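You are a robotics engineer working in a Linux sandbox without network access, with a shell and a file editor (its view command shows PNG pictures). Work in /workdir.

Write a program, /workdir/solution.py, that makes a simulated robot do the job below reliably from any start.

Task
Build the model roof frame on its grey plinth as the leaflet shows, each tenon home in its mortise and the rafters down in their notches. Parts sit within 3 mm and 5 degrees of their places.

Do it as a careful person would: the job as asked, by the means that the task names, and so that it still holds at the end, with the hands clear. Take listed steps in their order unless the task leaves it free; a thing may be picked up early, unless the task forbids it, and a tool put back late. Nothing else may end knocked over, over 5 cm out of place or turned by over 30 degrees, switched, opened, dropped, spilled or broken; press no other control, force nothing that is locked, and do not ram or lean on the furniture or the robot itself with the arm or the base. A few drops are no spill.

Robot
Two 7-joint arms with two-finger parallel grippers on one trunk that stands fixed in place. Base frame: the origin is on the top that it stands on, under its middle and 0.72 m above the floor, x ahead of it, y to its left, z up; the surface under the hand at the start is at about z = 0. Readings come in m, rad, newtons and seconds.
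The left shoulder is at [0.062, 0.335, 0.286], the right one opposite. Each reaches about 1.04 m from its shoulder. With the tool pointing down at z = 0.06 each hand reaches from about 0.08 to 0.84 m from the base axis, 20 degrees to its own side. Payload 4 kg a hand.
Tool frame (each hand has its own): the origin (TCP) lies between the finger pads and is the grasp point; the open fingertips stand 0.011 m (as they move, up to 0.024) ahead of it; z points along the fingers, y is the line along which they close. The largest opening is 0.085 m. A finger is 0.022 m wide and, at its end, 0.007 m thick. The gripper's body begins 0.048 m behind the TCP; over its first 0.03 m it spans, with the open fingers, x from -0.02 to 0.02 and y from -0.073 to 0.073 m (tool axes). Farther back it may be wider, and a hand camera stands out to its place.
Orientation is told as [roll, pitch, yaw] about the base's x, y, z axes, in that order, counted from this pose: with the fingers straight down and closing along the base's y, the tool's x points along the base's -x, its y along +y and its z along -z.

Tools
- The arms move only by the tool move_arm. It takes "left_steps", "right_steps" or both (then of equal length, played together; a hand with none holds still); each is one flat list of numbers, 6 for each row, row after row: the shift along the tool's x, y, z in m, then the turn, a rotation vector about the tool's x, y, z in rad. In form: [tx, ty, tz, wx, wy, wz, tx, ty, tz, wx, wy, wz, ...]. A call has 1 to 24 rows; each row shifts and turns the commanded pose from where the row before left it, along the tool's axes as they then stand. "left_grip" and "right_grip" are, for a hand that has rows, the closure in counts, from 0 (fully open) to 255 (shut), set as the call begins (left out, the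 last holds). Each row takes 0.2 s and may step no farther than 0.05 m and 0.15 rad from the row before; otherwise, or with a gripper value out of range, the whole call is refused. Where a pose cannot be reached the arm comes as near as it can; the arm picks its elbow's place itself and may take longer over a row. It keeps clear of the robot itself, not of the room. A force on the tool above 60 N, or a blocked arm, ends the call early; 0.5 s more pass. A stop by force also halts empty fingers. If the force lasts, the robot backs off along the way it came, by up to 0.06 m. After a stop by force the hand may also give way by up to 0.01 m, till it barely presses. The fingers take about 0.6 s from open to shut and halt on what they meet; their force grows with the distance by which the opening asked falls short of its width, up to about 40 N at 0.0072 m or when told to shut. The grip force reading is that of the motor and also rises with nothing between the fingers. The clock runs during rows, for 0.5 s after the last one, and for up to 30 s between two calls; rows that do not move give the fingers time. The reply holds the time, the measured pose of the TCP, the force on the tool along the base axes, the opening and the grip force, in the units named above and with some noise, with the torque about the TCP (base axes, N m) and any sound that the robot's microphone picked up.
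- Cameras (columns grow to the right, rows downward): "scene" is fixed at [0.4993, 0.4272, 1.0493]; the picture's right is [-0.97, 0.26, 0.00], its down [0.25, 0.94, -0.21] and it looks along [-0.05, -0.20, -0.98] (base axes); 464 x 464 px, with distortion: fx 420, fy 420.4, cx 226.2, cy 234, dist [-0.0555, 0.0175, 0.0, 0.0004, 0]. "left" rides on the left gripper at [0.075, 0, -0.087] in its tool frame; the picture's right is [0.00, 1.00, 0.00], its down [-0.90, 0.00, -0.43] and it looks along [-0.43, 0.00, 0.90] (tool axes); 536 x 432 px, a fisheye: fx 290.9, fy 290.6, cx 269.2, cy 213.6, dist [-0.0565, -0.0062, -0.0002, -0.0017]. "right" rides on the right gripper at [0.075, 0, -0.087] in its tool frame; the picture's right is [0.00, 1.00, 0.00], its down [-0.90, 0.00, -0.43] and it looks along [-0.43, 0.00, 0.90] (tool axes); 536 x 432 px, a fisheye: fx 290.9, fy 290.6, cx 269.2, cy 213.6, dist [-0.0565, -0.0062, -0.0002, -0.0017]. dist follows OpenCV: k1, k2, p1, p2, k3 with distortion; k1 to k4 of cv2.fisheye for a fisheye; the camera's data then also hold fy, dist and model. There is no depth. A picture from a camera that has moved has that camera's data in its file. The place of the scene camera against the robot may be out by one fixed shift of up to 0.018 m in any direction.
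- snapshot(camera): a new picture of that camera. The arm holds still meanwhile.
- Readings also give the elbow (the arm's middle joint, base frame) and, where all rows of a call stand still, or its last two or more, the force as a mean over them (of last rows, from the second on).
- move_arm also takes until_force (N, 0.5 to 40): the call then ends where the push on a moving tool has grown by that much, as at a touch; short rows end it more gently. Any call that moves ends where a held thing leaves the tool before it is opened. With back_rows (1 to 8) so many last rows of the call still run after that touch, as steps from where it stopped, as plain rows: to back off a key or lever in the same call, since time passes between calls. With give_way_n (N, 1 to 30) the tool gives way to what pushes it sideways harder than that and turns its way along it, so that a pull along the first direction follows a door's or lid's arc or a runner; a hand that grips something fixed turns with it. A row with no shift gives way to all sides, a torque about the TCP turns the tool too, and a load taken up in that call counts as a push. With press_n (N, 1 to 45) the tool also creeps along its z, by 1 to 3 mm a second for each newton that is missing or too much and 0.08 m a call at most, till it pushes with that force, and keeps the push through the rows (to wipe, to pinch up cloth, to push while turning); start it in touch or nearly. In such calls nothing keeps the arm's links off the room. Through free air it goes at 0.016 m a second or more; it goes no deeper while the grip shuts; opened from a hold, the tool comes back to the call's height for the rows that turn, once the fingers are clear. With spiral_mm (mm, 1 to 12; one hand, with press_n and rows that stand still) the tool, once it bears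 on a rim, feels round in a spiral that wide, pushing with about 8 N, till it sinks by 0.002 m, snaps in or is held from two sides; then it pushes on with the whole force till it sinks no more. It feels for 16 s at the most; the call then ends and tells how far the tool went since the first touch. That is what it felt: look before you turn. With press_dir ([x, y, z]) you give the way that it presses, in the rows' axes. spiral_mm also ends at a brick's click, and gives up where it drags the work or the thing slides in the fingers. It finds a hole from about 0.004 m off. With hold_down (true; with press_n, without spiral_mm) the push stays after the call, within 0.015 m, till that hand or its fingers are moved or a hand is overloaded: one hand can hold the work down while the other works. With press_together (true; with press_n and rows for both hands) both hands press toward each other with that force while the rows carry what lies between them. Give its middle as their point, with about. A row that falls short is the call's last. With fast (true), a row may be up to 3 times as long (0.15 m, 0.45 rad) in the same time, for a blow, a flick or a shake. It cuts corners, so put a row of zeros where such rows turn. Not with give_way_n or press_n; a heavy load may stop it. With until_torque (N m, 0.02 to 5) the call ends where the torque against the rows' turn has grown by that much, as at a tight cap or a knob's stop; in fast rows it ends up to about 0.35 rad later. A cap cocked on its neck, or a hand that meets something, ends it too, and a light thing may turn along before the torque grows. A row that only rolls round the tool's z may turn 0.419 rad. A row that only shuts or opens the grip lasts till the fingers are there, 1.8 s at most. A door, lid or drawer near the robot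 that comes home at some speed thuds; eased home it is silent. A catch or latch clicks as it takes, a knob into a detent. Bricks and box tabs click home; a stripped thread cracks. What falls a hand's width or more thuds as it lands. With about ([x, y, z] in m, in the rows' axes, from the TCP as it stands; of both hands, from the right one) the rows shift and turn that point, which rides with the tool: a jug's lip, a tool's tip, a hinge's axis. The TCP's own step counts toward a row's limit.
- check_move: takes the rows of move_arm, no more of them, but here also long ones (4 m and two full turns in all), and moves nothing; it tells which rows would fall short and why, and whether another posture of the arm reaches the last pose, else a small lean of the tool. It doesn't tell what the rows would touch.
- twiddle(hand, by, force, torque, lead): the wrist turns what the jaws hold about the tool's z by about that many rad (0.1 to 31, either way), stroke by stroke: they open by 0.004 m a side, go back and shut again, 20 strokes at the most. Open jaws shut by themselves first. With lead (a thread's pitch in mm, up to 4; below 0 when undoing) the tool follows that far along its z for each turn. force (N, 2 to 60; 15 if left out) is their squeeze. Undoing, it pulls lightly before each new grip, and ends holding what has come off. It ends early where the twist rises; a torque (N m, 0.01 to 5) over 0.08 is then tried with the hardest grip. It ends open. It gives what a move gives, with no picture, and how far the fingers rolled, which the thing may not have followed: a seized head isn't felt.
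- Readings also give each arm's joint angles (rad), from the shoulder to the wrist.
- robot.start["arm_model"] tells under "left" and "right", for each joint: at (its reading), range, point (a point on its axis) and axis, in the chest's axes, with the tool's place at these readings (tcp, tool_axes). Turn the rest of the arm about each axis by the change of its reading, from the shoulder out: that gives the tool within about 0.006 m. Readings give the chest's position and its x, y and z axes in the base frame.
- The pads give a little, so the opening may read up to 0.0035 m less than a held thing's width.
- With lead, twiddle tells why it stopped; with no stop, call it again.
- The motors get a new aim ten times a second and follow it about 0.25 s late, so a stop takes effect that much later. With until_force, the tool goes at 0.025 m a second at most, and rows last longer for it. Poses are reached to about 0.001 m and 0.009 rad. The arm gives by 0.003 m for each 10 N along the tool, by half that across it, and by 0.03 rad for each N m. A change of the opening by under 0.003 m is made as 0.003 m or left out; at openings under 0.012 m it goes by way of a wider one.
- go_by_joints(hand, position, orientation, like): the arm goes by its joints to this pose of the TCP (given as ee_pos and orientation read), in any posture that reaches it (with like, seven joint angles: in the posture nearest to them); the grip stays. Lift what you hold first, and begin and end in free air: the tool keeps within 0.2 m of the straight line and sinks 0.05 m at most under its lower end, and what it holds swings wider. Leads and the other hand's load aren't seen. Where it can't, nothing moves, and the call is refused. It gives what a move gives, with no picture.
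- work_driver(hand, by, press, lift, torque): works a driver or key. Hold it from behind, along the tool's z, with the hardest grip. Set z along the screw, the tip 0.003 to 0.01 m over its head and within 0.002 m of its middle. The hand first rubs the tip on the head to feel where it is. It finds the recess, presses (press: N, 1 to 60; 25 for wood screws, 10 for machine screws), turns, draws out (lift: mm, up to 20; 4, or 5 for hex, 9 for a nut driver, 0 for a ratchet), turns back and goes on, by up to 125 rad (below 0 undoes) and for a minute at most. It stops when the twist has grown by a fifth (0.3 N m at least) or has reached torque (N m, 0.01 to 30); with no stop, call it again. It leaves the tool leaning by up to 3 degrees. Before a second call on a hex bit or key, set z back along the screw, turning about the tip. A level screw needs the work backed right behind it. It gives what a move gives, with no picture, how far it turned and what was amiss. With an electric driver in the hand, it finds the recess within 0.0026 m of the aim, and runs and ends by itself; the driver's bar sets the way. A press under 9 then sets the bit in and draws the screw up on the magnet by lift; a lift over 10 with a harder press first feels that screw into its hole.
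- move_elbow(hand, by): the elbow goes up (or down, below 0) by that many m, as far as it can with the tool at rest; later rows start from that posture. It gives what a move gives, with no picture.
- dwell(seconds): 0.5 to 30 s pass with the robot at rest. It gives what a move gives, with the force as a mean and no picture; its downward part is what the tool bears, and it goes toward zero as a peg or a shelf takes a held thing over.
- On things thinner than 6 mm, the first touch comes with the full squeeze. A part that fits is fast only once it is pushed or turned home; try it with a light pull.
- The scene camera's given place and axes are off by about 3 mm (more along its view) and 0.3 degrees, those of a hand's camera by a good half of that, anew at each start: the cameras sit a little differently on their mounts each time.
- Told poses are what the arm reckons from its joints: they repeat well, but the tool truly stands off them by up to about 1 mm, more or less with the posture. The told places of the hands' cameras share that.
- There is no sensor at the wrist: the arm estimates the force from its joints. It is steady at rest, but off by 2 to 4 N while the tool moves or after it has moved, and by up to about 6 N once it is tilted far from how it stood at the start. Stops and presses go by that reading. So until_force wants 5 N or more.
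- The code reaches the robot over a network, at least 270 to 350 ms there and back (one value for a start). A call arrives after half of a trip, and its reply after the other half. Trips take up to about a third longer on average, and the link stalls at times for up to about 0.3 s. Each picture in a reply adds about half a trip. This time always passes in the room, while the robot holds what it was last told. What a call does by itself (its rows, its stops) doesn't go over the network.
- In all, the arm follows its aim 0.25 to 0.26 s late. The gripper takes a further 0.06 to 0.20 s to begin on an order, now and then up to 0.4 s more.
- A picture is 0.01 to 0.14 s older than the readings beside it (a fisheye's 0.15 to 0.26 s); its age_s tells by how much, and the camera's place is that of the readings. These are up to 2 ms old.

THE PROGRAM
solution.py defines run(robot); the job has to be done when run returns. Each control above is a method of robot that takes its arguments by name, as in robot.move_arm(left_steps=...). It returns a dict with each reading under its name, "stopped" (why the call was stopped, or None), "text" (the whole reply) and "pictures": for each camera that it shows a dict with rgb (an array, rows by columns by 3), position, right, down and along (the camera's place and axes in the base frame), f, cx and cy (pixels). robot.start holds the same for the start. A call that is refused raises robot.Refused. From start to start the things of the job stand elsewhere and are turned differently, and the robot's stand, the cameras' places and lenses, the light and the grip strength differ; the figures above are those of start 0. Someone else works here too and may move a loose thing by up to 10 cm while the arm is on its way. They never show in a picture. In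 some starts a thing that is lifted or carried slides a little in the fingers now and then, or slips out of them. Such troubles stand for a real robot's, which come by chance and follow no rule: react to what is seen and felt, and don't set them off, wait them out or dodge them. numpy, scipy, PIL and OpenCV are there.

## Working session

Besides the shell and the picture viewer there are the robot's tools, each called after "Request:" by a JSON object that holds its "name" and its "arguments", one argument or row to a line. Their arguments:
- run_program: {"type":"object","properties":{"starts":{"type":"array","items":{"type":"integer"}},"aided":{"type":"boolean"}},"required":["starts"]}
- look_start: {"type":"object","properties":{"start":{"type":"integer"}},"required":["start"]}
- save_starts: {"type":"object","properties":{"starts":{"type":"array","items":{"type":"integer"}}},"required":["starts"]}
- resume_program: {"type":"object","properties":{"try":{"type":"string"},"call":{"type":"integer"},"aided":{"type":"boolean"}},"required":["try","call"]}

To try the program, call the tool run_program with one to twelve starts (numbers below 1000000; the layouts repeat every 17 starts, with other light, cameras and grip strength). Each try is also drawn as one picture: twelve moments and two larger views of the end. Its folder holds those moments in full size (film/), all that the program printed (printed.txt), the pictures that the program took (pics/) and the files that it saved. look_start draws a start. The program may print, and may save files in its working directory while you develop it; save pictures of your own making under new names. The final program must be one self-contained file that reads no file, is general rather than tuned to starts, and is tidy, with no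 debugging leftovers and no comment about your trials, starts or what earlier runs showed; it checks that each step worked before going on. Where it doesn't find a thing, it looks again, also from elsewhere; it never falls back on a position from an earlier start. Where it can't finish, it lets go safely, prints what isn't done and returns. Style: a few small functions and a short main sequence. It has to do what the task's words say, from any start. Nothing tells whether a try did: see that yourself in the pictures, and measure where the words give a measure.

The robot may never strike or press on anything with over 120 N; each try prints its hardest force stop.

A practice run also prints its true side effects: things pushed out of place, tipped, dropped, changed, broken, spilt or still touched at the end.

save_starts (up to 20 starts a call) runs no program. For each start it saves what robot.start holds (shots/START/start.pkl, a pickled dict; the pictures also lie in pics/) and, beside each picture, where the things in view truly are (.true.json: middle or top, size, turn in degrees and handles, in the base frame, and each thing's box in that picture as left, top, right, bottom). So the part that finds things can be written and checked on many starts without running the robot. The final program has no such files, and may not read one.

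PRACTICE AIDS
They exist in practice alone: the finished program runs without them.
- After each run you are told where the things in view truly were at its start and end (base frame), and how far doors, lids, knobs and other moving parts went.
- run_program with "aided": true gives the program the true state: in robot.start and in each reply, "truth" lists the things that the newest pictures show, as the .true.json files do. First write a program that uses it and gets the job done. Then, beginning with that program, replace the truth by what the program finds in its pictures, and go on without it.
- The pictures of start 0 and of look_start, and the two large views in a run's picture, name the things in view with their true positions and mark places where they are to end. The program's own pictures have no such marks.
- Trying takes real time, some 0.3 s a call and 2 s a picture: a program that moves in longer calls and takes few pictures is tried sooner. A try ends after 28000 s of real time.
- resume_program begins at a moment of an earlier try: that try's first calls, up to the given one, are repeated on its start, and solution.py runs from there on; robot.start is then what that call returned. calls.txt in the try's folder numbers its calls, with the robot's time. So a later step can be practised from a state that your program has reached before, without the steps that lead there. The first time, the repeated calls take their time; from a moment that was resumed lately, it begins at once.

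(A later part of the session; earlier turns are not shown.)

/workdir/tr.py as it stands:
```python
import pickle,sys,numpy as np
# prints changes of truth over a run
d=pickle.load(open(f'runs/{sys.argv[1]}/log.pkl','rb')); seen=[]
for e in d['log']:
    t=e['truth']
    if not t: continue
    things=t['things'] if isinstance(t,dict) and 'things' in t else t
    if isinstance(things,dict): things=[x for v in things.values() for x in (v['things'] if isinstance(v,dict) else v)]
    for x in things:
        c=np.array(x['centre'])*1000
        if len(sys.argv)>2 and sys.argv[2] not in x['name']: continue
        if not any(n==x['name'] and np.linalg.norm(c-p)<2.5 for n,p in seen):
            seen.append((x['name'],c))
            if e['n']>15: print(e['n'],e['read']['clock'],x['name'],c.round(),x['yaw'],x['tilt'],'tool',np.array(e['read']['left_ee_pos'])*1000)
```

```bash
cd /workdir; cat src/g_job.py src/h_main.py 2>/dev/null || ls src
```

```text
# ---------------------------------------------------------------- the work

COUNTS = {RAFTER: 4, LONG: 4, PURLIN: 3, TIE: 2, SHORT: 2}
SURE = .7
SURVEY = [(-120, 125, 175, -90), (-205, 10, 190, -90), (10, 20, 190, -90), (200, 0, 170, -90),
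          (180, -10, 170, -260), (-20, 10, 190, -260), (-170, 50, 200, -180), (-160, -40, 175, -135)]


class Job:
    """What is known of the table, and the moves that build the frame."""

    def __init__(self, robot):
        self.robot, self.arm, self.steps = robot, Arm(robot, 'left'), leaflet()
        self.mat = self.mat_size = self.plinth = self.held = self.first_hold = None
        self.loose, self.built, self.holders, self.wanted = [], {}, [], []
        self.tours = self.set_downs = self.tries = self.doubt = self.fresh = 0

    @property
    def parts(self):
        return [part for part in (self.plinth, *self.built.values(), *self.loose, self.held) if part]

    @property
    def to_do(self):
        return [step for step in self.steps if step not in self.built]

    def place_of(self, step):
        return self.plinth.T @ step.pose

    def is_on_top(self, step):
        return not any(step in other.carriers for other in self.built)

    # ------------------------------------------------------------ moving

    def room(self, without=None):
        """Everything the hand could touch, with table and mat counted 3 mm low."""
        ground = [box((500, 0, -53), (2000, 2000, 100)), box((*self.arm.shoulder[:2], 150), (130, 130, 420))]
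        ground += placed(self.mat, [box((0, 0, -8), (*self.mat_size, 10))])
        solid = [b for part in self.parts if part is not without and not part.held for b in part.boxes()]
        return Body(solid + self.holders, ground)

    def hand(self):
        """The hand as one solid, and its load, which counts as hanging lower too while its pose is in doubt."""
        opening, load = self.arm.opening, self.held.boxes() if self.held else []
        between = box((0, 0, fingertip(opening) - 40), (22, opening, 80))
        return Body(hand_boxes(opening) + [between] + load + placed(shift(*-self.doubt * self.arm.aim[2, :3]), load))

    def go(self, *poses, **options):
        """Moves the tool; any stop but a touch that was asked for is trouble."""
        stop = self.arm.move(*poses, **options)
        if stop and 'as was asked' not in stop:
            raise Trouble(stop)
        return stop

    def clear_above(self, T):
        """The tool's pose T, raised until hand and load have room."""
        room, hand = self.room(), self.hand()
        poses = [self.arm.within_reach(shift(0, 0, lift) @ T) for lift in range(0, 150, 5)]
        return next((pose for pose in poses if room.gap_to(hand, pose) > 12), poses[-1])

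    def way_up(self, T):
        """The nearest pose beside T from which hand and load can rise without catching on anything."""
        room, hand = self.room(), self.hand()
        least = min(room.gap_to(hand, T), 4) - 1
        asides = [shift(mm * np.cos(a), mm * np.sin(a)) @ T for mm in (12, 25, 45) for a in np.arange(8) * np.pi / 4]
        for pose in map(self.arm.within_reach, [T, T @ shift(0, 0, -35)] + asides if least > -2.5 else []):
            column = [self.arm.within_reach(shift(0, 0, lift) @ pose) for lift in range(8, 170, 8)]
            if all(room.gap_to(hand, on_way) > least for on_way in self.arm.between(T, pose, 8) + column):
                if norm(gap(T, pose)) > 5: print('  way up', show(T), show(pose))  # dbg
                return pose
        return T

    def travel(self, goal):
        """Goes up, across at the least height that clears everything, and down."""
        arm, room, hand = self.arm, self.room(), self.hand()
        arm.raise_elbow()
        start, end = self.way_up(arm.aim), self.way_up(goal)
        for height in np.arange(min(start[2, 3], end[2, 3]), 420, 15):
            A, B = (arm.within_reach(shift(0, 0, max(0, height - T[2, 3])) @ T) for T in (start, end))
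            margin = 6 if norm(gap(A, B) * (1, 1, 1, 200, 200, 200)) < 100 else 25
            if all(room.gap_to(hand, arm.within_reach(T)) > margin for T in [A, B] + arm.between(A, B, 15)):
                return self.go(start, A, A, *map(arm.within_reach, arm.between(A, B)), B, end, goal)
        raise Trouble('no free way')

    # ------------------------------------------------------------ looking

    def locate_mat(self):
        picture = self.robot.snapshot(camera='scene')['pictures']['scene']
        found = find_mat(View(picture, np.eye(4), Frame(camera_pose(picture))))
        if found is None or found[1] < 300:
            raise Trouble('the mat is not in view')
        self.mat, self.mat_size = found[0], np.array(found[1:])

    def locate_plinth(self, views):
        """Fits the plinth where it was or where its colour shows; the first fit also calibrates the camera."""
        mount, old = self.arm.mount, self.plinth
        guesses = [old.T] * bool(old) if old else []
        guesses += (find_plinth(views, self.mat) or [])[:1]
        for guess in guesses:
            plinth = Part(PLINTH, guess)
            cover = [Part(p.shape, guess @ inv(old.T) @ p.T) for p in self.built.values()] + [self.held] * bool(self.held)
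            camera = {} if old else {mount: spread(3, .5)}
            adjust(views, [plinth], {plinth: spread((8, 8, .3), (.3, .3, 3)), **camera}, cover, (10, 8, 6, 5, 4, 3, 2, 2))
            adjust(views, [plinth], {plinth: spread((5, 5, .2), (.1, .1, 2)), **camera, **{v: spread(.5, .1) for v in views}}, cover)
            if support(views, [plinth], cover)[0] > .5:
                break
        else:
            raise Trouble('the plinth is not in view')
        for part in self.built.values():
            part.T = plinth.T @ inv(old.T) @ part.T
        if not old:
            patch = apply(plinth.T, ground_points((-60, 60, -40, 20), 10, 0)).reshape(-1, 3)
            mount.white = np.median(np.vstack([view.sample(view.project(patch)) for view in views]), 0)
        self.plinth = plinth

    def tour(self):
        """Pictures of the whole table, from other places each time."""
        if self.mat is None:
            self.locate_mat()
        top = max([122] + [apply(part.T, part.shape.points)[:, 2].max() for part in self.built.values()])
        top += self.hand().points[:, 2].max() + 30
        aside = min(self.tours, 1) * 30 * np.array([np.cos(2.4 * self.tours), np.sin(2.4 * self.tours)])
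        self.tours += 1
        start, views = self.way_up(self.arm.aim) if self.plinth else self.arm.aim, []
        self.go(start, self.arm.within_reach(shift(0, 0, max(0, top + 20 - start[2, 3])) @ start))
        for x, y, z, yaw in SURVEY:
            self.arm.raise_elbow()
            goal = self.arm.within_reach(self.mat @ pointing_down(*(aside + (x, y)), max(z, top), yaw))
            self.go(goal, opening=None if self.held else 85)
            views.append(self.arm.look())
        return views

    def missing(self, shape):
        return COUNTS[shape] - sum(part.shape is shape for part in self.parts)

    def survey(self):
        """Finds the plinth, what stands built on it, and the loose parts, looking twice if any is missing."""
        before, self.loose, self.fresh = self.loose, [], True
        for levels in ((SURE, .63), (SURE, .63, .5)):
            views = self.tour()
            self.locate_plinth(views)
            self.review(views)
            evidence = Evidence(views)
            for least, shape in itertools.product(levels, COUNTS):
                if self.missing(shape):
                    guesses = [part.T for part in before if part.shape is shape]
                    guesses += evidence.peaks(shape, usual_poses(shape, self.plinth.T), self.missing(shape) + 12)
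                    guesses += Swarm(evidence, shape, self.parts).peaks(16) if least < SURE else []
                    self.loose += find_parts(views, shape, guesses, self.missing(shape), self.parts, least)
            print('survey', STATE['n'], len(self.built), ' '.join('%s(%d,%d,%d,t%d)' % (p.shape.name[0] + '%.2f' % p.trust, *p.T[:3, 3], round(np.degrees(np.arccos(p.T[2, 2])))) for p in self.loose))  # dbg
            if not any(map(self.missing, COUNTS)):
                break
        self.holders = self.holders or [b for part in self.loose for b in holder_boxes(part)]

    def review(self, views):
        """Strikes the topmost parts that are no longer home off the built ones, and adds any that are."""
        ready = [step for step in self.steps if all(c is None or c in self.built for c in step.carriers)]
        for step in ready[::-1]:
            if self.is_on_top(step):
                part = self.built.pop(step, None) or Part(step.shape, self.place_of(step))
                if self.missing(step.shape) and self.is_seated(step, part, best_views(views, part.T)):
                    self.built[step] = part

    def measure(self, views, spreads=None):
        """Fits the views to the plinth and what is built, and any given parts ({part: spread}) to the views."""
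        free = {**{view: spread(.6, .06) for view in views}, **(spreads or {})}
        adjust(views, list(dict.fromkeys([self.plinth, *self.built.values(), *(spreads or {})])), free, self.parts)

    def is_seated(self, step, part, views):
        """Whether the pictures show the part at home in the step's place."""
        adjust(views, [part], {part: spread(1.2, 1.5)}, self.parts)
        mm, degrees = misfit(part, self.place_of(step))
        share = support(views, [part], self.parts)[0]
        print('  seated %s %.2f' % (part.shape.name, share), deg(gap(nearest_equal(part.shape, self.place_of(step), part.T), part.T)))  # dbg
        place = nearest_equal(part.shape, self.place_of(step), part.T)
        part.T = place @ twist(gap(place, part.T) * (1, 1, 0, 0, 0, 1))
        return share > .55 and mm < 2.5 and degrees < 4.8

    def feel(self, view):
        """Updates the held part's pose in the fingers from a picture; returns whether the picture shows it so."""
        part, before = self.held, self.held.T
        if self.arm.opening < 5:
            raise Trouble('the %s is not in the fingers' % part.shape.name)
        expected = held_hits(view, part, self.parts)[1]

        def fit_from(T, mm=3., degrees=4.):
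            part.T = T
            adjust([view], [part], {part: in_fingers(T, mm, degrees)}, self.parts)
            found, count = held_hits(view, part, self.parts)
            change = [norm(gap(inv(old), inv(part.T)) * (1, 1, 1, 57, 57, 57)) for old in (before, self.first_hold)]
            return np.mean(found / (np.maximum(count, expected) + 1)) - min(change[0], change[1] + 1, 6) / 40, part.T

        fits = [fit_from(before, .3, .4), fit_from(self.first_hold, .3, .4), fit_from(before)]
        for aside in (0, -6, 6, -12, 12):
            fits += [fit_from(shift(aside, 0, slid + 12) @ turn(Y, tipped) @ shift(0, 0, -12) @ self.first_hold)
                     for slid in (0, 3, 6, 10, 14, -5) for tipped in (0, -4, 4, -10, 10)]
            share, part.T = max(fits, key=lambda fit: fit[0])
            if share > .45:
                break
        if share < .62 or norm(deg(gap(inv(before), inv(part.T)))) > .8: print('    feel', STATE['n'], np.array([share] + [f[0] for f in fits[:3]]), deg(gap(inv(before), inv(part.T))))  # dbg
        known = share > .42 and not (part.shape in POSTS and self.arm.opening < 14)
        part.T, self.doubt = (part.T, 0) if known else (self.first_hold, 45)
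        return known

    def watch_load(self):
        """A picture that shows how the part lies in the fingers."""
        view = self.arm.look()
        if not self.feel(view):
            raise Trouble('the %s has slid in the fingers' % self.held.shape.name)
        return view

    # ------------------------------------------------------------ planning

    def awkwardness(self, room, hand, poses, ease=0):
        """Cost of tool poses by their reach and their room; inf if one is past the limits, eased so much."""
        if not all(T[2, 2] < -.33 + ease / 25 and self.arm.reaches(T, ease) for T in poses):
            return np.inf
        space = min(room.gap_to(hand, T) for T in poses)
        span, _, roll = self.arm.posture(poses[0])
        cost = 2 * max(0, 5 - space) + 10 * max(0, 1.5 - space) + max(0, abs(roll) - 110) / 10 + max(0, 320 - span) / 12
        return np.inf if space < 1.5 - ease else cost

    def free_spots(self, part, T):
        """Room and frame of some free spots for a part resting so: on the mat or, for a long post, on the plinth."""
        def cells(points):
            return np.clip(points[..., :2] / 2 + (0, 50), 0, 599).astype(np.int32)

        heights, spots, chosen, dice = np.zeros((600, 600), np.float32), [], {}, np.random.default_rng(self.tours + self.set_downs)
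        solids = placed(self.mat, [box((0, 0, -5), (*self.mat_size, 10))]) + self.room(part).solids
        for corners in sorted((wire([solid], 999) for solid in solids), key=lambda corners: corners[:, 2].max()):
            cv2.fillConvexPoly(heights, cv2.convexHull(cells(corners)), corners[:, 2].max())
        for ground in [self.mat] + [self.plinth.T] * (part.shape is LONG):
            room = 2 * cv2.distanceTransform(np.uint8(abs(heights - ground[2, 3]) < 2), cv2.DIST_L2, 3)
            yaws = Rotation.from_rotvec(Z * dice.integers(8, size=(9000, 1)) * np.pi / 4)
            frames = ground @ batch(yaws, dice.uniform(-1, 1, (9000, 3)) * (300, 140, 0))
            i, j = cells(np.insert(apply(T, part.shape.points[::4]), 3, 1, axis=1) @ frames.transpose(0, 2, 1)).T
            spots += [(min(space, 45), frame) for space, frame in zip(room[j, i].min(0), frames)
                      if space > 12 and 250 < norm(frame[:2, 3] - self.arm.shoulder[:2]) < 780]
        for space, frame in sorted(spots, key=lambda spot: -spot[0] * dice.uniform(.6, 1)):
            chosen.setdefault((*frame[:2, 3] // 35, round(heading(frame))), (space, frame))
        return list(chosen.values())[:60]

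    def rests(self, part):
        """Cost and pose for setting a part down: best where it is handy to grip anew, and away from the wanted ones."""
        room, rests = self.room(part), []
        for cost, lay in lays(part):
            T = resting(part.shape, lay, 0)
            tools = useful_grasps(Part(part.shape, fallen(part.shape, T)))
            for space, spot in self.free_spots(part, T):
                unhandy = np.mean([self.awkwardness(room, body_of_hand(24), [tool, tool @ shift(0, 0, -50)], -1) > 20
                                   for tool in spot @ tools])
                crowding = max([0] + [180 - norm(spot[:2, 3] - other.T[:2, 3]) for other in self.wanted if other is not part])
                rests += [(cost + 70 * unhandy ** 4 + crowding / 4 - space / 3, pose) for pose in equals(part.shape, spot @ T)]
        return rests

    def places(self, step):
        return [(0, T) for T in equals(step.shape, self.place_of(step))]

    def destination(self, goals, hold, width, room):
        """Cost and choice of the goal to which a part held so is best brought."""
        hand, ease = body_of_hand(round(width) + 3), 3 * bool(self.held)
        return cheapest(goals, lambda T: self.awkwardness(room, hand, [T @ hold, shift(0, 0, 45) @ T @ hold], ease))

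    def plan(self, part, options, goals):
        """The best of the grasps with which a part can be taken and brought to one of the goals, or None."""
        here, room, body, onward = self.room(), self.room(part), Body(part.shape.boxes), {}

        def surcharge(reach, hold, width, slack):
            T, key = part.T @ reach, hold.tobytes()
            cost = self.awkwardness(here, body_of_hand(round(width + slack)), [T, T @ shift(0, 0, -20), T @ shift(0, 0, -50)])
            if cost == np.inf:
                return cost
            if key not in onward:
                onward[key] = self.destination(goals, hold, width if reach is hold else 18, room)[0]
            return cost + onward[key] + (reach is not hold) * 4 * max(0, -room.gap_to(body, T @ inv(hold)))

        return cheapest([(*option, slack) for option in options for slack in (12, 5.5)], surcharge)[1]

    # ------------------------------------------------------------ handling

    def choose(self, step):
        """The next part to take, and its grasp: one astray on the plinth, one for the step, or one in their way."""
        def nearness(part):
            return min([distance(apply(part.T, part.shape.core), other.boxes()).min() for other in self.wanted], default=np.inf)

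        def turn_of(part):
            return part.shape in POSTS and abs(part.T[2, 2]) > .9, abs(norm(part.T[:2, 3] - self.arm.shoulder[:2]) - 400)

        astray = [part for part in self.loose if (abs(apply(inv(self.plinth.T), part.T[:3, 3])[:2]) < PLINTH.high[:2]).all()]
        first = sorted(astray or [part for part in self.loose if part.shape is step.shape], key=turn_of)
        self.wanted = [part for part in first if part.trust > .66]
        neighbours = sorted([part for part in self.loose if part not in first and nearness(part) < 140 and not part.laid], key=nearness)
        topmost = [self.built[done] for done in self.steps[::-1] if astray and self.wanted and done in self.built and self.is_on_top(done)]
        for part in first + neighbours + topmost:
            options = list(grasps(part))
            firm = [option for option in options if part in first and part.shape is step.shape and is_firm(part.shape, *option[1:3])]
            choice = self.plan(part, firm, self.places(step)) or self.plan(part, options, self.rests(part))
            if choice:
                return part, choice
        raise Trouble('no %s that can be taken' % step.shape.name)

    def approach(self, step):
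        """Hovers over a part until the picture shows it where the grasp was planned."""
        for attempt in range(4):
            part, (cost, reach, hold, width, slack) = self.choose(step)
            print('  pick', show(part.T), 'cost %.1f' % cost, show(reach @ turn(Y, 180)), round(width), slack)  # dbg
            self.go(self.arm.aim, opening=width + slack)
            self.travel(part.T @ reach @ shift(0, 0, -50))
            before = part.T
            share, part.T = refit(self.arm.look(), part, [other for other in self.parts if other is not part])
            print('  hover %.2f' % share, deg(gap(before, part.T)))  # dbg
            if share < (.48 if self.fresh or part.shape not in BEAMS and abs(part.T[2, 2]) > .9 else .75):
                break
            if max(misfit(part, before)) < 3 and self.arm.reaches(part.T @ reach, 2):
                return part, reach, hold, width
        raise Trouble('the %s is not where it was seen' % part.shape.name)

    def pick(self, step):
        part, reach, hold, width = self.approach(step)
        pose, self.fresh = part.T @ reach, False
        self.go(pose @ shift(0, 0, -22))
        if self.go(pose, until_force=18) and norm(gap(self.arm.told, pose)[:3]) > 4:
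            raise Trouble('the fingers met something')
        self.go(pose, opening=0)
        self.held = Part(part.shape, twist(gap(self.arm.told, pose) * (1, 0, 1, 0, 1, 0)) @ inv(hold), held=True)
        self.first_hold, self.tries, self.doubt = self.held.T, 2 * (part in self.loose and is_firm(part.shape, reach, hold)), 0
        self.loose = [other for other in self.loose if other is not part]
        self.built = {done: other for done, other in self.built.items() if other is not part}
        print('  gripped', self.arm.opening, deg(gap(self.arm.told, pose)), self.arm.force)  # dbg
        self.go(self.arm.within_reach(shift(0, 0, 25) @ pose), step=12)
        if not 7 < self.arm.opening < width + 2.7:
            raise Trouble('the grasp missed')

    def release(self, by):
        """Lets go of the part and draws the fingers back."""
        self.go(self.arm.aim, opening=self.arm.opening + by)
        self.held, back = None, self.arm.aim @ shift(0, 0, -25)
        self.go(back, self.arm.within_reach(shift(0, 0, 30) @ back), step=15)

    def set_down(self, T):
        """Lowers the held part onto the mat at the pose T and lets go."""
        part = Part(self.held.shape, fallen(self.held.shape, T))
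        self.travel(shift(0, 0, 15 + self.doubt) @ T @ inv(self.held.T))
        self.feel(self.arm.look())
        self.go(shift(0, 0, -1.5) @ T @ inv(self.held.T), until_force=8)
        print('  down', deg(gap(T, self.arm.told @ self.held.T)), self.arm.force)  # dbg
        self.release(4 if part.shape in BEAMS and misfit(part, T)[1] > 10 or self.arm.opening > 30 else 9)
        self.loose.append(part)
        part.laid, self.set_downs = True, self.set_downs + 1
        print('  lies', show(self.loose[-1].T))  # dbg
        if self.doubt:
            raise Trouble('it is not known how the %s lies' % part.shape.name)

    def mouths(self, step, hover):
        """Where the step's joints are now, from pictures taken beside them."""
        carriers = [self.built[carrier] for carrier in step.carriers if carrier]
        views = []
        for side in (-1, 1) * (len(carriers) > 1):
            self.travel(self.clear_above(hover @ shift(-45, 35 * side, -10)))
            views.append(self.watch_load())
        if views:
            self.measure(views, {part: spread((.4, .4, .02), (.08, .08, 1)) for part in carriers})
            print('  carriers', ['%.2f/%d' % support(views, [part], self.parts) for part in carriers])  # dbg
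            if any(share < .4 and count > 20 for share, count in (support(views, [part], self.parts) for part in carriers)):
                raise Trouble('the frame is not as it was built')
        mouths = apply(self.plinth.T, step.mouths)
        for i, carrier in enumerate(step.carriers):
            if carrier:
                T = self.built[carrier].T
                mouths[i, :2] = apply(T @ inv(nearest_equal(carrier.shape, self.place_of(carrier), T)), mouths[i])[:2]
        if carriers: print('  mouths', (apply(inv(self.plinth.T), mouths) - step.mouths)[:, :2].ravel())  # dbg
        return mouths

    def fit(self, step, place):
        """Feels the held part into its joints, one after the other, and pushes it home; returns its pose."""
        hover = shift(0, 0, step.depth + 14) @ place
        mouths = self.mouths(step, hover @ inv(self.held.T))
        ends = apply(self.plinth.T, step.mouths) - step.depth * Z
        self.travel(hover @ inv(self.held.T))
        inside, pushes = np.zeros(len(mouths), bool), 0
        for attempt in range(25):
            view = self.watch_load()
            self.measure([view])
            pose = view.T @ self.held.T
            offsets = apply(pose @ inv(place), ends) - mouths
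            heights = offsets[:, 2]
            inside = heights < np.where(inside, -1.5, -2.6)
            print('   ', STATE['n'], (offsets @ self.plinth.T[:3, :3]).ravel(), 'F', self.arm.force, 'err', deg(gap(self.arm.aim, self.arm.told))[:3], 'view', gap(view.told, view.T)[:3], '%.2f' % support([view], [self.plinth, *self.built.values()], self.parts)[0])  # dbg
            if support([view], [self.plinth, *self.built.values()], self.parts)[0] < .35:
                raise Trouble('the frame is not where it was')
            if pushes and heights.max() < 1 + .4 * pushes - step.depth:
                return pose

            def tool(heights, exact, aside=np.zeros(3)):
                wanted = mouths + np.outer(heights, Z) + np.outer(~inside, aside)
                return view.told @ inv(view.T) @ aligned(place, ends, wanted, exact) @ inv(self.held.T)

            if inside.all() and pushes < 5:
                level = np.ones(len(mouths))
                self.go(tool(level * heights.mean() - 1, inside), tool(level * (-step.depth - 2), inside), until_force=10)
                pushes += 1
                continue
            sought = ~inside if len(inside) != 2 else np.arange(2) == np.argmin(inside)
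            if not sought.any():
                break
            aside = .25 * np.sqrt(attempt) * np.array([np.cos(2.4 * attempt), np.sin(2.4 * attempt), 0])
            over = np.where(inside, -6., 2.5)
            lifted = shift(0, 0, 3 * (heights.min() < 2 and not inside.any())) @ self.arm.told
            self.go(lifted, *[tool(over, sought, aside)] * 2, tool(np.where(sought, -4.5, over), sought, aside), step=10)
            pushes = 0
        raise Trouble('the %s does not go in' % step.shape.name)

    def build(self, step):
        """One go at a step: a part is fitted, or else laid down so that it can be gripped better."""
        if not self.held:
            self.pick(step)
        ready = self.feel(self.arm.look()) and self.tries and self.held.shape is step.shape
        held = inv(self.held.T), self.arm.opening, self.room()
        place = self.destination(self.places(step) if ready else [], *held)[1]
        if place is None:
            rest = self.destination(self.rests(self.held), *held)[1]
            if rest is None:
                raise Trouble('the %s cannot be brought anywhere as it is held' % self.held.shape.name)
            print('  rest %.1f' % rest[0], show(rest[1]), 'hold', show(inv(self.held.T) @ turn(Y, 180)))  # dbg
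            return self.set_down(rest[1])
        print('  destination', show(place[1]), 'hold', show(inv(self.held.T) @ turn(Y, 180)))  # dbg
        self.tries -= 1
        part = Part(step.shape, self.fit(step, place[1]))
        self.release(9)
        view = self.arm.look()
        self.measure([view])
        if not self.is_seated(step, part, [view]):
            raise Trouble('the %s is not seated' % step.shape.name)
        self.built[step] = part

    def recover(self):
        """Gets the hand clear after trouble and looks at everything anew."""
        if self.held:
            self.arm.move(self.arm.aim, opening=0)
            if self.arm.opening < 5:
                self.held = None
        self.arm.move(self.arm.within_reach(shift(0, 0, 15) @ self.arm.aim))
        if self.held:
            self.feel(self.arm.look())
        self.survey()

    def give_up(self):
        """Lays down whatever is still held, on the mat or else where it is, and takes the hand clear."""
        arm, self.tries = self.arm, 0
        if self.held:
            with contextlib.suppress(Trouble):
                self.build(self.steps[0])
        if self.held:
            arm.move(arm.within_reach(shift(0, 0, -arm.aim[2, 3]) @ arm.aim), until_force=8)
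            arm.move(arm.aim, opening=arm.opening + 9)
        arm.move(arm.within_reach(shift(0, 0, 80) @ arm.aim))




def park(arm):
    """Takes the idle arm up and out of the way."""
    arm.move(shift(0, 0, 380 - arm.aim[2, 3]) @ arm.aim, pointing_down(330, -230, 400, -20))


def run(robot):
    job, surveyed, patience = Job(robot), False, 40
    troubles = 0  # dbg
    if restore(job, job.steps): surveyed = not CFG.get('recover')  # dbg
    else:  # dbg
     park(Arm(robot, 'right'))
    while patience > 0 and (job.to_do or not surveyed):
        left = len(job.to_do)
        try:
            if surveyed:
                checkpoint(job, job.steps, job.to_do[0], troubles)  # dbg
                job.build(job.to_do[0])
                surveyed, patience = bool(job.to_do), patience - (len(job.to_do) >= left)
            else:
                job.recover()
                surveyed = True
        except (Trouble, robot.Refused) as trouble:
            print('Trouble:', trouble)
            troubles += 1  # dbg
            checkpoint(job, job.steps, (job.to_do or job.steps)[0], troubles)  # dbg
            surveyed, patience = False, patience - 2
    if patience > 0:
        return print('The frame is built.')
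    job.give_up()
    print('Not done:', ', '.join(step.shape.name for step in job.to_do) or 'the last check')
```

```bash
cd /workdir; python tr.py 025_start102 | sed -n 1,140p | awk '$1>=95 && $1<=260'; grep -v '^    ' runs/025_start102/debug.txt | sed -n 1,110p | cut -c1-220
```

```text
111 240.7 model rafter pair [267. 161.  92.] 180.0 0 tool [267.5 160.9 155.3]
113 247.6 model rafter pair [444. 356.  79.] -90.0 0 tool [444.2 356.2 142. ]
119 289.7 model rafter pair [444. 355.  65.] -90.0 0 tool [314.2 160.5 179.8]
124 296.6 model rafter pair [313. 161.  93.] 180.0 1 tool [312.8 160.  156.3]
126 302.8 model rafter pair [661. 206.  79.] 180.0 0 tool [660.9 206.1 141.7]
133 323.4 model rafter pair [661. 207.  65.] 180.0 0 tool [287.8 201.4 100.2]
138 329.6 long model post [286. 200.  56.] 86.0 109 tool [285.8 192.8  76.5]
140 339.7 long model post [472. 174.  55.] -120.0 88 tool [472.6 174.2  75.4]
148 358.5 long model post [472. 173.  40.] 62.0 90 tool [436.2 138.3 106.2]
153 364.7 long model post [472. 173.  65.] 28.0 90 tool [453.9 154.   88.4]
157 376.0 long model post [410. 134.  99.] 90.0 2 tool [410.  109.6 124.6]
159 378.8 long model post [411. 132.  86.] 90.0 2 tool [410.8 107.  111. ]
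163 384.1 long model post [411. 132.  81.] 90.0 2 tool [410.7 107.4 106.5]
165 386.4 long model post [411. 132.  76.] 90.0 2 tool [411.  107.4 101.2]
176 428.4 model tie beam [587. 324.  43.] -90.0 2 tool [587.  325.   61.5]
178 434.5 model tie beam [617. 232. 164.] 180.0 0 tool [616.3 232.3 181.2]
180 438.0 model tie beam [547. 234. 163.] 180.0 1 tool [546.6 233.7 181. ]
182 441.7 model tie beam [581. 188. 153.] 180.0 1 tool [580.4 187.8 170.9]
184 445.2 model tie beam [581. 187. 138.] 180.0 3 tool [581.3 185.7 156.2]
186 448.3 model tie beam [581. 187. 134.] -180.0 1 tool [581.1 186.9 151.9]
188 451.5 model tie beam [582. 187. 109.] 180.0 0 tool [581.2 186.9 126.9]
199 491.9 model tie beam [392. 351.  43.] -45.0 0 tool [367.4 326.8  61.5]
199 491.9 model rafter pair [ 421.  535. -711.] 135.0 93 tool [367.4 326.8  61.5]
202 501.1 model tie beam [603. 321.  33.] 89.0 1 tool [638.1 321.1  51.7]
202 501.1 model rafter pair [ 420.  535. -714.] -34.0 90 tool [638.1 321.1  51.7]
208 510.8 model tie beam [604. 320.  17.] 90.0 0 tool [621.7 320.6  86.2]
213 516.8 model tie beam [604. 321.  42.] 90.0 0 tool [622.6 320.6  60.5]
215 522.9 model tie beam [375. 145. 164.] 180.0 0 tool [375.6 163.4 183. ]
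217 526.4 model tie beam [446. 145. 164.] 180.0 0 tool [445.9 163.4 183.3]
219 530.1 model tie beam [410. 189. 154.] 180.0 1 tool [410.  208.1 172.8]
221 533.5 model tie beam [411. 188. 139.] 180.0 2 tool [411.3 206.2 159.6]
223 536.7 model tie beam [411. 189. 136.] 180.0 0 tool [411.3 207.4 154.6]
225 540.0 model tie beam [411. 189. 109.] 180.0 0 tool [411.5 207.8 128.1]
236 561.1 notched model beam [701. 211.  41.] -91.0 0 tool [701.9 307.6  60.4]
238 569.1 notched model beam [518. 318.  31.] 180.0 0 tool [613.4 317.3  50.6]
244 579.4 notched model beam [518. 317.  17.] 180.0 0 tool [549.3 317.5  85.8]
249 585.5 notched model beam [518. 317.  42.] 180.0 1 tool [550.3 317.1  61.1]
251 590.0 notched model beam [450. 169. 164.] 179.0 0 tool [481.9 169.3 183. ]
253 593.7 notched model beam [449.  99. 165.] 179.0 0 tool [481.5  98.9 183.8]
255 597.5 notched model beam [495. 133. 154.] 180.0 0 tool [527.5 133.4 173.2]
257 600.9 notched model beam [495. 133. 140.] 180.0 2 tool [526.7 133.7 159.5]
259 604.0 notched model beam [495. 133. 135.] 180.0 1 tool [527.4 133.3 153.8]
  seated long post 0.17 [ 0.18 -0.29  0.57 -2.08 -0.07  0.03]
  seated long post 0.13 [-0.63  0.16 -0.46 -0.01  0.17 -0.46]
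  seated long post 0.13 [ 0.1  -0.28 -0.39 -0.92 -0.25 -0.08]
  seated long post 0.19 [-0.14 -0.24  1.16 -0.71  0.01  0.62]
survey 20 0 r0.81(267,160,67,t0) r0.80(313,160,67,t0) r0.78(221,161,67,t0) r0.72(174,161,66,t0) l0.75(243,290,66,t0) l0.74(195,290,67,t0) l0.73(291,338,67,t1) n0.86(701,212,17,t0) n0.83(860,214,7,t0) n0.81(749,211,16,t0)
STEP 0 long post call 20 clock 31.7 real 106
  pick [291.2 290.2  67.1] [ -0.6   0.1 -91. ] cost 0.0 [-0.   0.  30.5] [ 0. -0.  0.] 18 12
  hover 0.88 [0.46 0.5  0.56 0.22 0.3  0.26]
  gripped 18.0 [-0.14 -0.33 -0.01  0.13  0.05  0.21] [-0.4 -1.   1.8]
  destination [581.3 242.6  76.5] [-0.   0.  89.7] hold [-0.2 -0.3 30.3] [ 0.1  0.  -0. ]
  seated long post 0.90 [-0.39 -0.12  0.22 -0.1   0.18 -0.17]
STEP 1 long post call 38 clock 90.2 real 176
  pick [291.5 338.2  67.1] [ 0.3  0.5 -0.5] cost 2.0 [ 3.1 -0.  30.2] [  0. -10. 180.] 18 12
  elbow 41.56318943749909 [-16.  46. -49.  81.  35.  69.  54.]
  elbow 7.463189437499068 [ -3.  39. -22.  81.  15.  63.  69.] [ 0.57 -0.07 -0.24 -0.02  0.03  0.  ]
  hover 0.72 [ 0.04 -0.21 -0.03 -0.19  0.11  0.84]
  gripped 18.0 [-0.16 -0.03  0.03  0.1  -0.25 -0.12] [-0.1  0.1  2.2]
  destination [580.7 132.6  76.6] [-0.  -0.  -0.3] hold [ 3.4  0.5 30.3] [  0.3  -9.8 180. ]
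  seated long post 0.90 [ 0.4  -0.42 -0.55  0.26 -0.73  0.35]
STEP 2 long post call 56 clock 119.5 real 224
  pick [243.2 290.5  66.6] [ 0.1  0.2 -0.2] cost 4.0 [ 6.2 -0.  29.4] [  0. -20. 180.] 18 12
  hover 0.75 [ 0.1  -0.25 -0.06  0.22  0.06 -0.01]
  gripped 18.0 [ 0.02 -0.15 -0.28  0.18 -0.   -0.07] [1.5 0.7 1.7]
  destination [411.3 243.5  76.4] [-0.  -0.  -0.3] hold [ 7.   0.4 28.3] [  0.5 -20.7 179.8]
  seated long post 0.94 [-0.24  0.24 -0.    0.21 -0.01 -0.73]
STEP 3 long post call 73 clock 145.5 real 269
  pick [195.1 290.7  67.8] [-0.1  0.5 -0.1] cost 6.0 [ 9.  -0.  28.1] [  0. -30. 180.] 18 12
  hover 0.76 [ 0.49 -0.1  -0.01  0.16  0.12  0.48]
  gripped 18.0 [-0.51  0.65  0.33 -0.22 -0.1  -0.02] [-0.1  0.4  2.2]
  destination [410.7 133.5  76.5] [-0.  -0.  -0.3] hold [ 9.5  0.2 28.3] [  -0.4  -30.2 -179.7]
Trouble: emulated slip at [0.3127, 0.2126, 0.2259]
STEP 3 long post call 84 clock 166.1 real 299
  seated notched beam 0.27 [-0.12 -0.26 -0.15  0.19  0.06  0.16]
  seated tie beam 0.32 [ 0.27 -0.18  0.48  0.04 -0.26  0.11]
  seated long post 0.19 [0.7  0.67 0.25 0.61 0.03 0.25]
  seated long post 0.81 [ 0.   -0.17 -0.05  0.31 -0.02  0.09]
  seated long post 0.91 [ 0.44 -0.2   0.36  0.23  0.14  0.54]
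  seated long post 0.82 [-0.54 -0.32  0.43  0.18 -0.19  0.47]
survey 103 3 r0.82(267,161,67,t0) r0.82(313,160,67,t0) r0.75(221,161,67,t0) n0.87(701,211,16,t0) n0.82(749,211,16,t0) n0.82(860,213,7,t0) t0.85(587,324,17,t1) t0.85(404,325,17,t2) s0.76(243,338,48,t0) s0.75(195,338,48,t1
STEP 3 long post call 103 clock 196.7 real 397
  pick [267.3 161.2  67.3] [ 0.3  0.  89.5] cost 0.0 [-0.  0. 63.] [ 0. -0.  0.] 12 12
  hover 0.98 [ 0.08 -0.55  0.03 -0.42 -0.09  0.28]
  gripped 12.1 [-0.09  0.1   0.08 -0.3  -0.2   0.05] [1.4 0.7 1.1]
  rest 49.9 [444.  355.6  64.6] [  0.    0.  179.6] hold [-0.3 -0.1 62.9] [0.  0.2 0.2]
  down [-0.29  0.39  1.43 -0.09  0.3  -0.13] [-1.6 -1.3  7. ]
  lies [444.  355.6  64.6] [  0.    0.  179.6]
STEP 3 long post call 116 clock 253.6 real 517
  pick [313.3 160.9  67.4] [ 0.2  0.  89.5] cost 0.0 [-0.  0. 63.] [ 0. -0.  0.] 12 12
  hover 0.96 [-0.44 -0.16  0.43 -0.39 -0.13  0.23]
  gripped 12.1 [-0.24  0.33 -0.53  0.27  0.03 -0.04] [-1.1 -2.3  1.5]
  rest 65.8 [660.3 206.5  64.6] [ 0.   0.  89.6] hold [-0.7 -0.4 62.3] [ 0.3 -0.1 -0.2]
  down [ 0.57 -0.32  0.9  -0.06 -0.09  0.18] [-1.4 -0.4  5. ]
  lies [660.3 206.5  64.6] [ 0.   0.  89.6]
STEP 3 long post call 129 clock 308.1 real 619
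  pick [286.3 199.7  31.6] [175.6 -70.5 -92.3] cost 30.0 [20.8  0.   0.5] [180.  60. 180.] 18 5.5
  elbow 32.551872888599746 [ -5.  54. -44.  56.  35.  81.  59.]
  elbow 9.351872888599814 [  1.  50. -25.  57.  19.  77.  68.] [-0.18 -0.09 -0.52  0.02 -0.03 -0.05]
  hover 0.93 [ 0.02 -0.11 -0.73  0.14 -0.02 -0.12]
  gripped 18.0 [ 0.35  0.26  0.43 -0.1  -0.31 -0.24] [ 1.2 -1.7  2.9]
  rest 71.6 [472.2 174.   40. ] [-23.5 -89.8  68.1] hold [20.7 -0.3 -0.3] [179.8  57.8 179.8]
  down [ 0.84 -0.58 -0.13  0.06 -0.05  0.13] [0.3 1.3 7.1]
  lies [472.1 173.9  39.9] [ 44.6 -90.    0. ]
STEP 3 long post call 143 clock 345.7 real 675
  pick [472.1 173.9  39.9] [ 44.6 -90.    0. ] cost 21.0 [23.4 -0.  26. ] [  0. -60. 180.] 18 12
  elbow 48.85338203877063 [-21.  55. -46.  84.  10.  69. 115.]
  elbow 4.853382038770633 [ -6.  47. -16.  85. -14.  70. 135.] [-0.71 -0.05 -0.05  0.04 -0.05  0.  ]
  hover 0.90 [ 0.24 -1.38  0.97  0.31 -0.23  0.04]
  gripped 18.0 [-0.15  0.13  0.37 -0.14  0.09 -0.04] [ 0.1 -1.2  1.2]
  destination [410.6 133.9  76.7] [ -0.1  -0.2 -90.4] hold [24.9  0.3 24.3] [  -0.2  -62.5 -179.8]
  elbow 62.1720709361897 [ 83.  48.  57. 116. -17.  30. -68.]
  elbow 8.072070936189675 [  63.   37.   26.  115.   29.   32. -112.] [-0.03 -0.08 -0.13 -0.04  0.11 -0.07]
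  seated long post 0.98 [ 0.4  -0.15  0.44 -0.15 -1.08 -0.09]
STEP 4 tie beam call 168 clock 390.6 real 747
  pick [587.  324.8  17.2] [ -0.7   0.  179.6] cost 2.9 [-0.  -1.  18.5] [ 3. -0. -0.] 19 12
  hover 0.98 [ 0.19  0.09  0.25 -0.35 -0.01  0.  ]
  gripped 18.0 [-0.45 -0.26 -0.61 -0.04 -0.09  0.2 ] [-0.4 -1.3  1.5]
  destination [581.  187.8 108.9] [ 0.1  0.2 89.6] hold [-0.4 -0.1 17.6] [0.  0.5 0.1]
  carriers ['0.81/185', '0.86/226']
  mouths [ 0.16 -0.32 -0.15 -0.33]
  seated tie beam 0.99 [-0.44 -0.22  0.67  0.02  0.01  0.28]
STEP 5 tie beam call 191 clock 455.9 real 860
  pick [404.7 325.6  17.2] [  1.8  -0.1 179.7] cost 49.9 [37.5  0.  19. ] [   0.    0. -135.] 47 12
  hover 0.88 [-0.08 -0.38 -0.03 -1.68  0.15 -0.08]
  gripped 18.0 [ 0.14  0.   -0.44  0.18 -0.06  0.23] [-0.3 -0.4  1.1]
  !! 198 491.9 ['heard: thud'] [-19.  30. -26. 130.  30.  25. 105.] 0.018 [0.3674, 0.3268, 0.0615]
  rest 85.9 [602.8 320.7  17. ] [ 0.   0.  -0.4] hold [35.3  0.4 19.1] [   0.1   -1.  -179.9]
  down [ 0.05  0.12  0.36 -0.14  0.11 -0.24] [ 0.1 -1.7  5.6]
  lies [602.8 320.7  17. ] [ 0.   0.  -0.4]
STEP 5 tie beam call 205 clock 506.5 real 941
  pick [602.8 320.7  17. ] [ 0.   0.  -0.4] cost 2.4 [18.8 -0.  19. ] [  0.  -0. 180.] 18 12
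  hover 0.97 [ 0.71 -0.4   0.03 -0.07  0.16  0.34]
  gripped 18.0 [ 0.17  0.31  0.22 -0.07  0.13 -0.01] [-0.2 -0.7  2. ]
  destination [411.  189.  109.1] [ 0.1  0.2 89.6] hold [18.8  0.2 18.9] [   0.     0.  -179.8]
  carriers ['0.85/152', '0.83/91']
  mouths [ 0.05 -0.42  0.02 -0.11]
  seated tie beam 0.90 [-0.31 -0.08 -0.41 -0.09 -0.35 -0.09]
STEP 6 notched beam call 228 clock 544.6 real 1014
  pick [701.5 211.9  16.8] [ 0.1  0.1 89.6] cost 7.4 [96. -0. 19.] [  0.  -0. 180.] 18 12
  hover 0.89 [-0.44  0.17  0.41 -0.08  0.05  0.07]
  gripped 18.0 [-0.58  1.01 -0.14 -0.1  -0.11  0.25] [0.3 0.2 0.6]
  rest 75.3 [517.2 317.7  17. ] [ 0.   0.  -0.4] hold [96.5  0.5 18.8] [   0.1    0.2 -179.8]
  down [ 0.54 -0.14 -0.19 -0.04 -0.11 -0.09] [ 0.4 -1.2  3.4]
  lies [517.2 317.7  17. ] [ 0.   0.  -0.4]
STEP 6 notched beam call 241 clock 574.8 real 1061
  pick [517.2 317.7  17. ] [ 0.   0.  -0.4] cost 2.4 [32. -0. 19.] [  0.  -0. 180.] 18 12
  hover 0.98 [ 0.79  0.13  0.25 -0.28  0.3   0.  ]
  gripped 18.0 [-0.22  0.34 -0.18 -0.28  0.1   0.09] [ 0.1 -2.   1.6]
  destination [495.6 133.4 125.1] [-0.2  0.1 -0.4] hold [32.   0.2 18.6] [  0.1  -0.2 180. ]
  carriers ['1.00/11', '0.79/107']
  mouths [ 0.01 -0.31  0.13 -0.4 ]
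```

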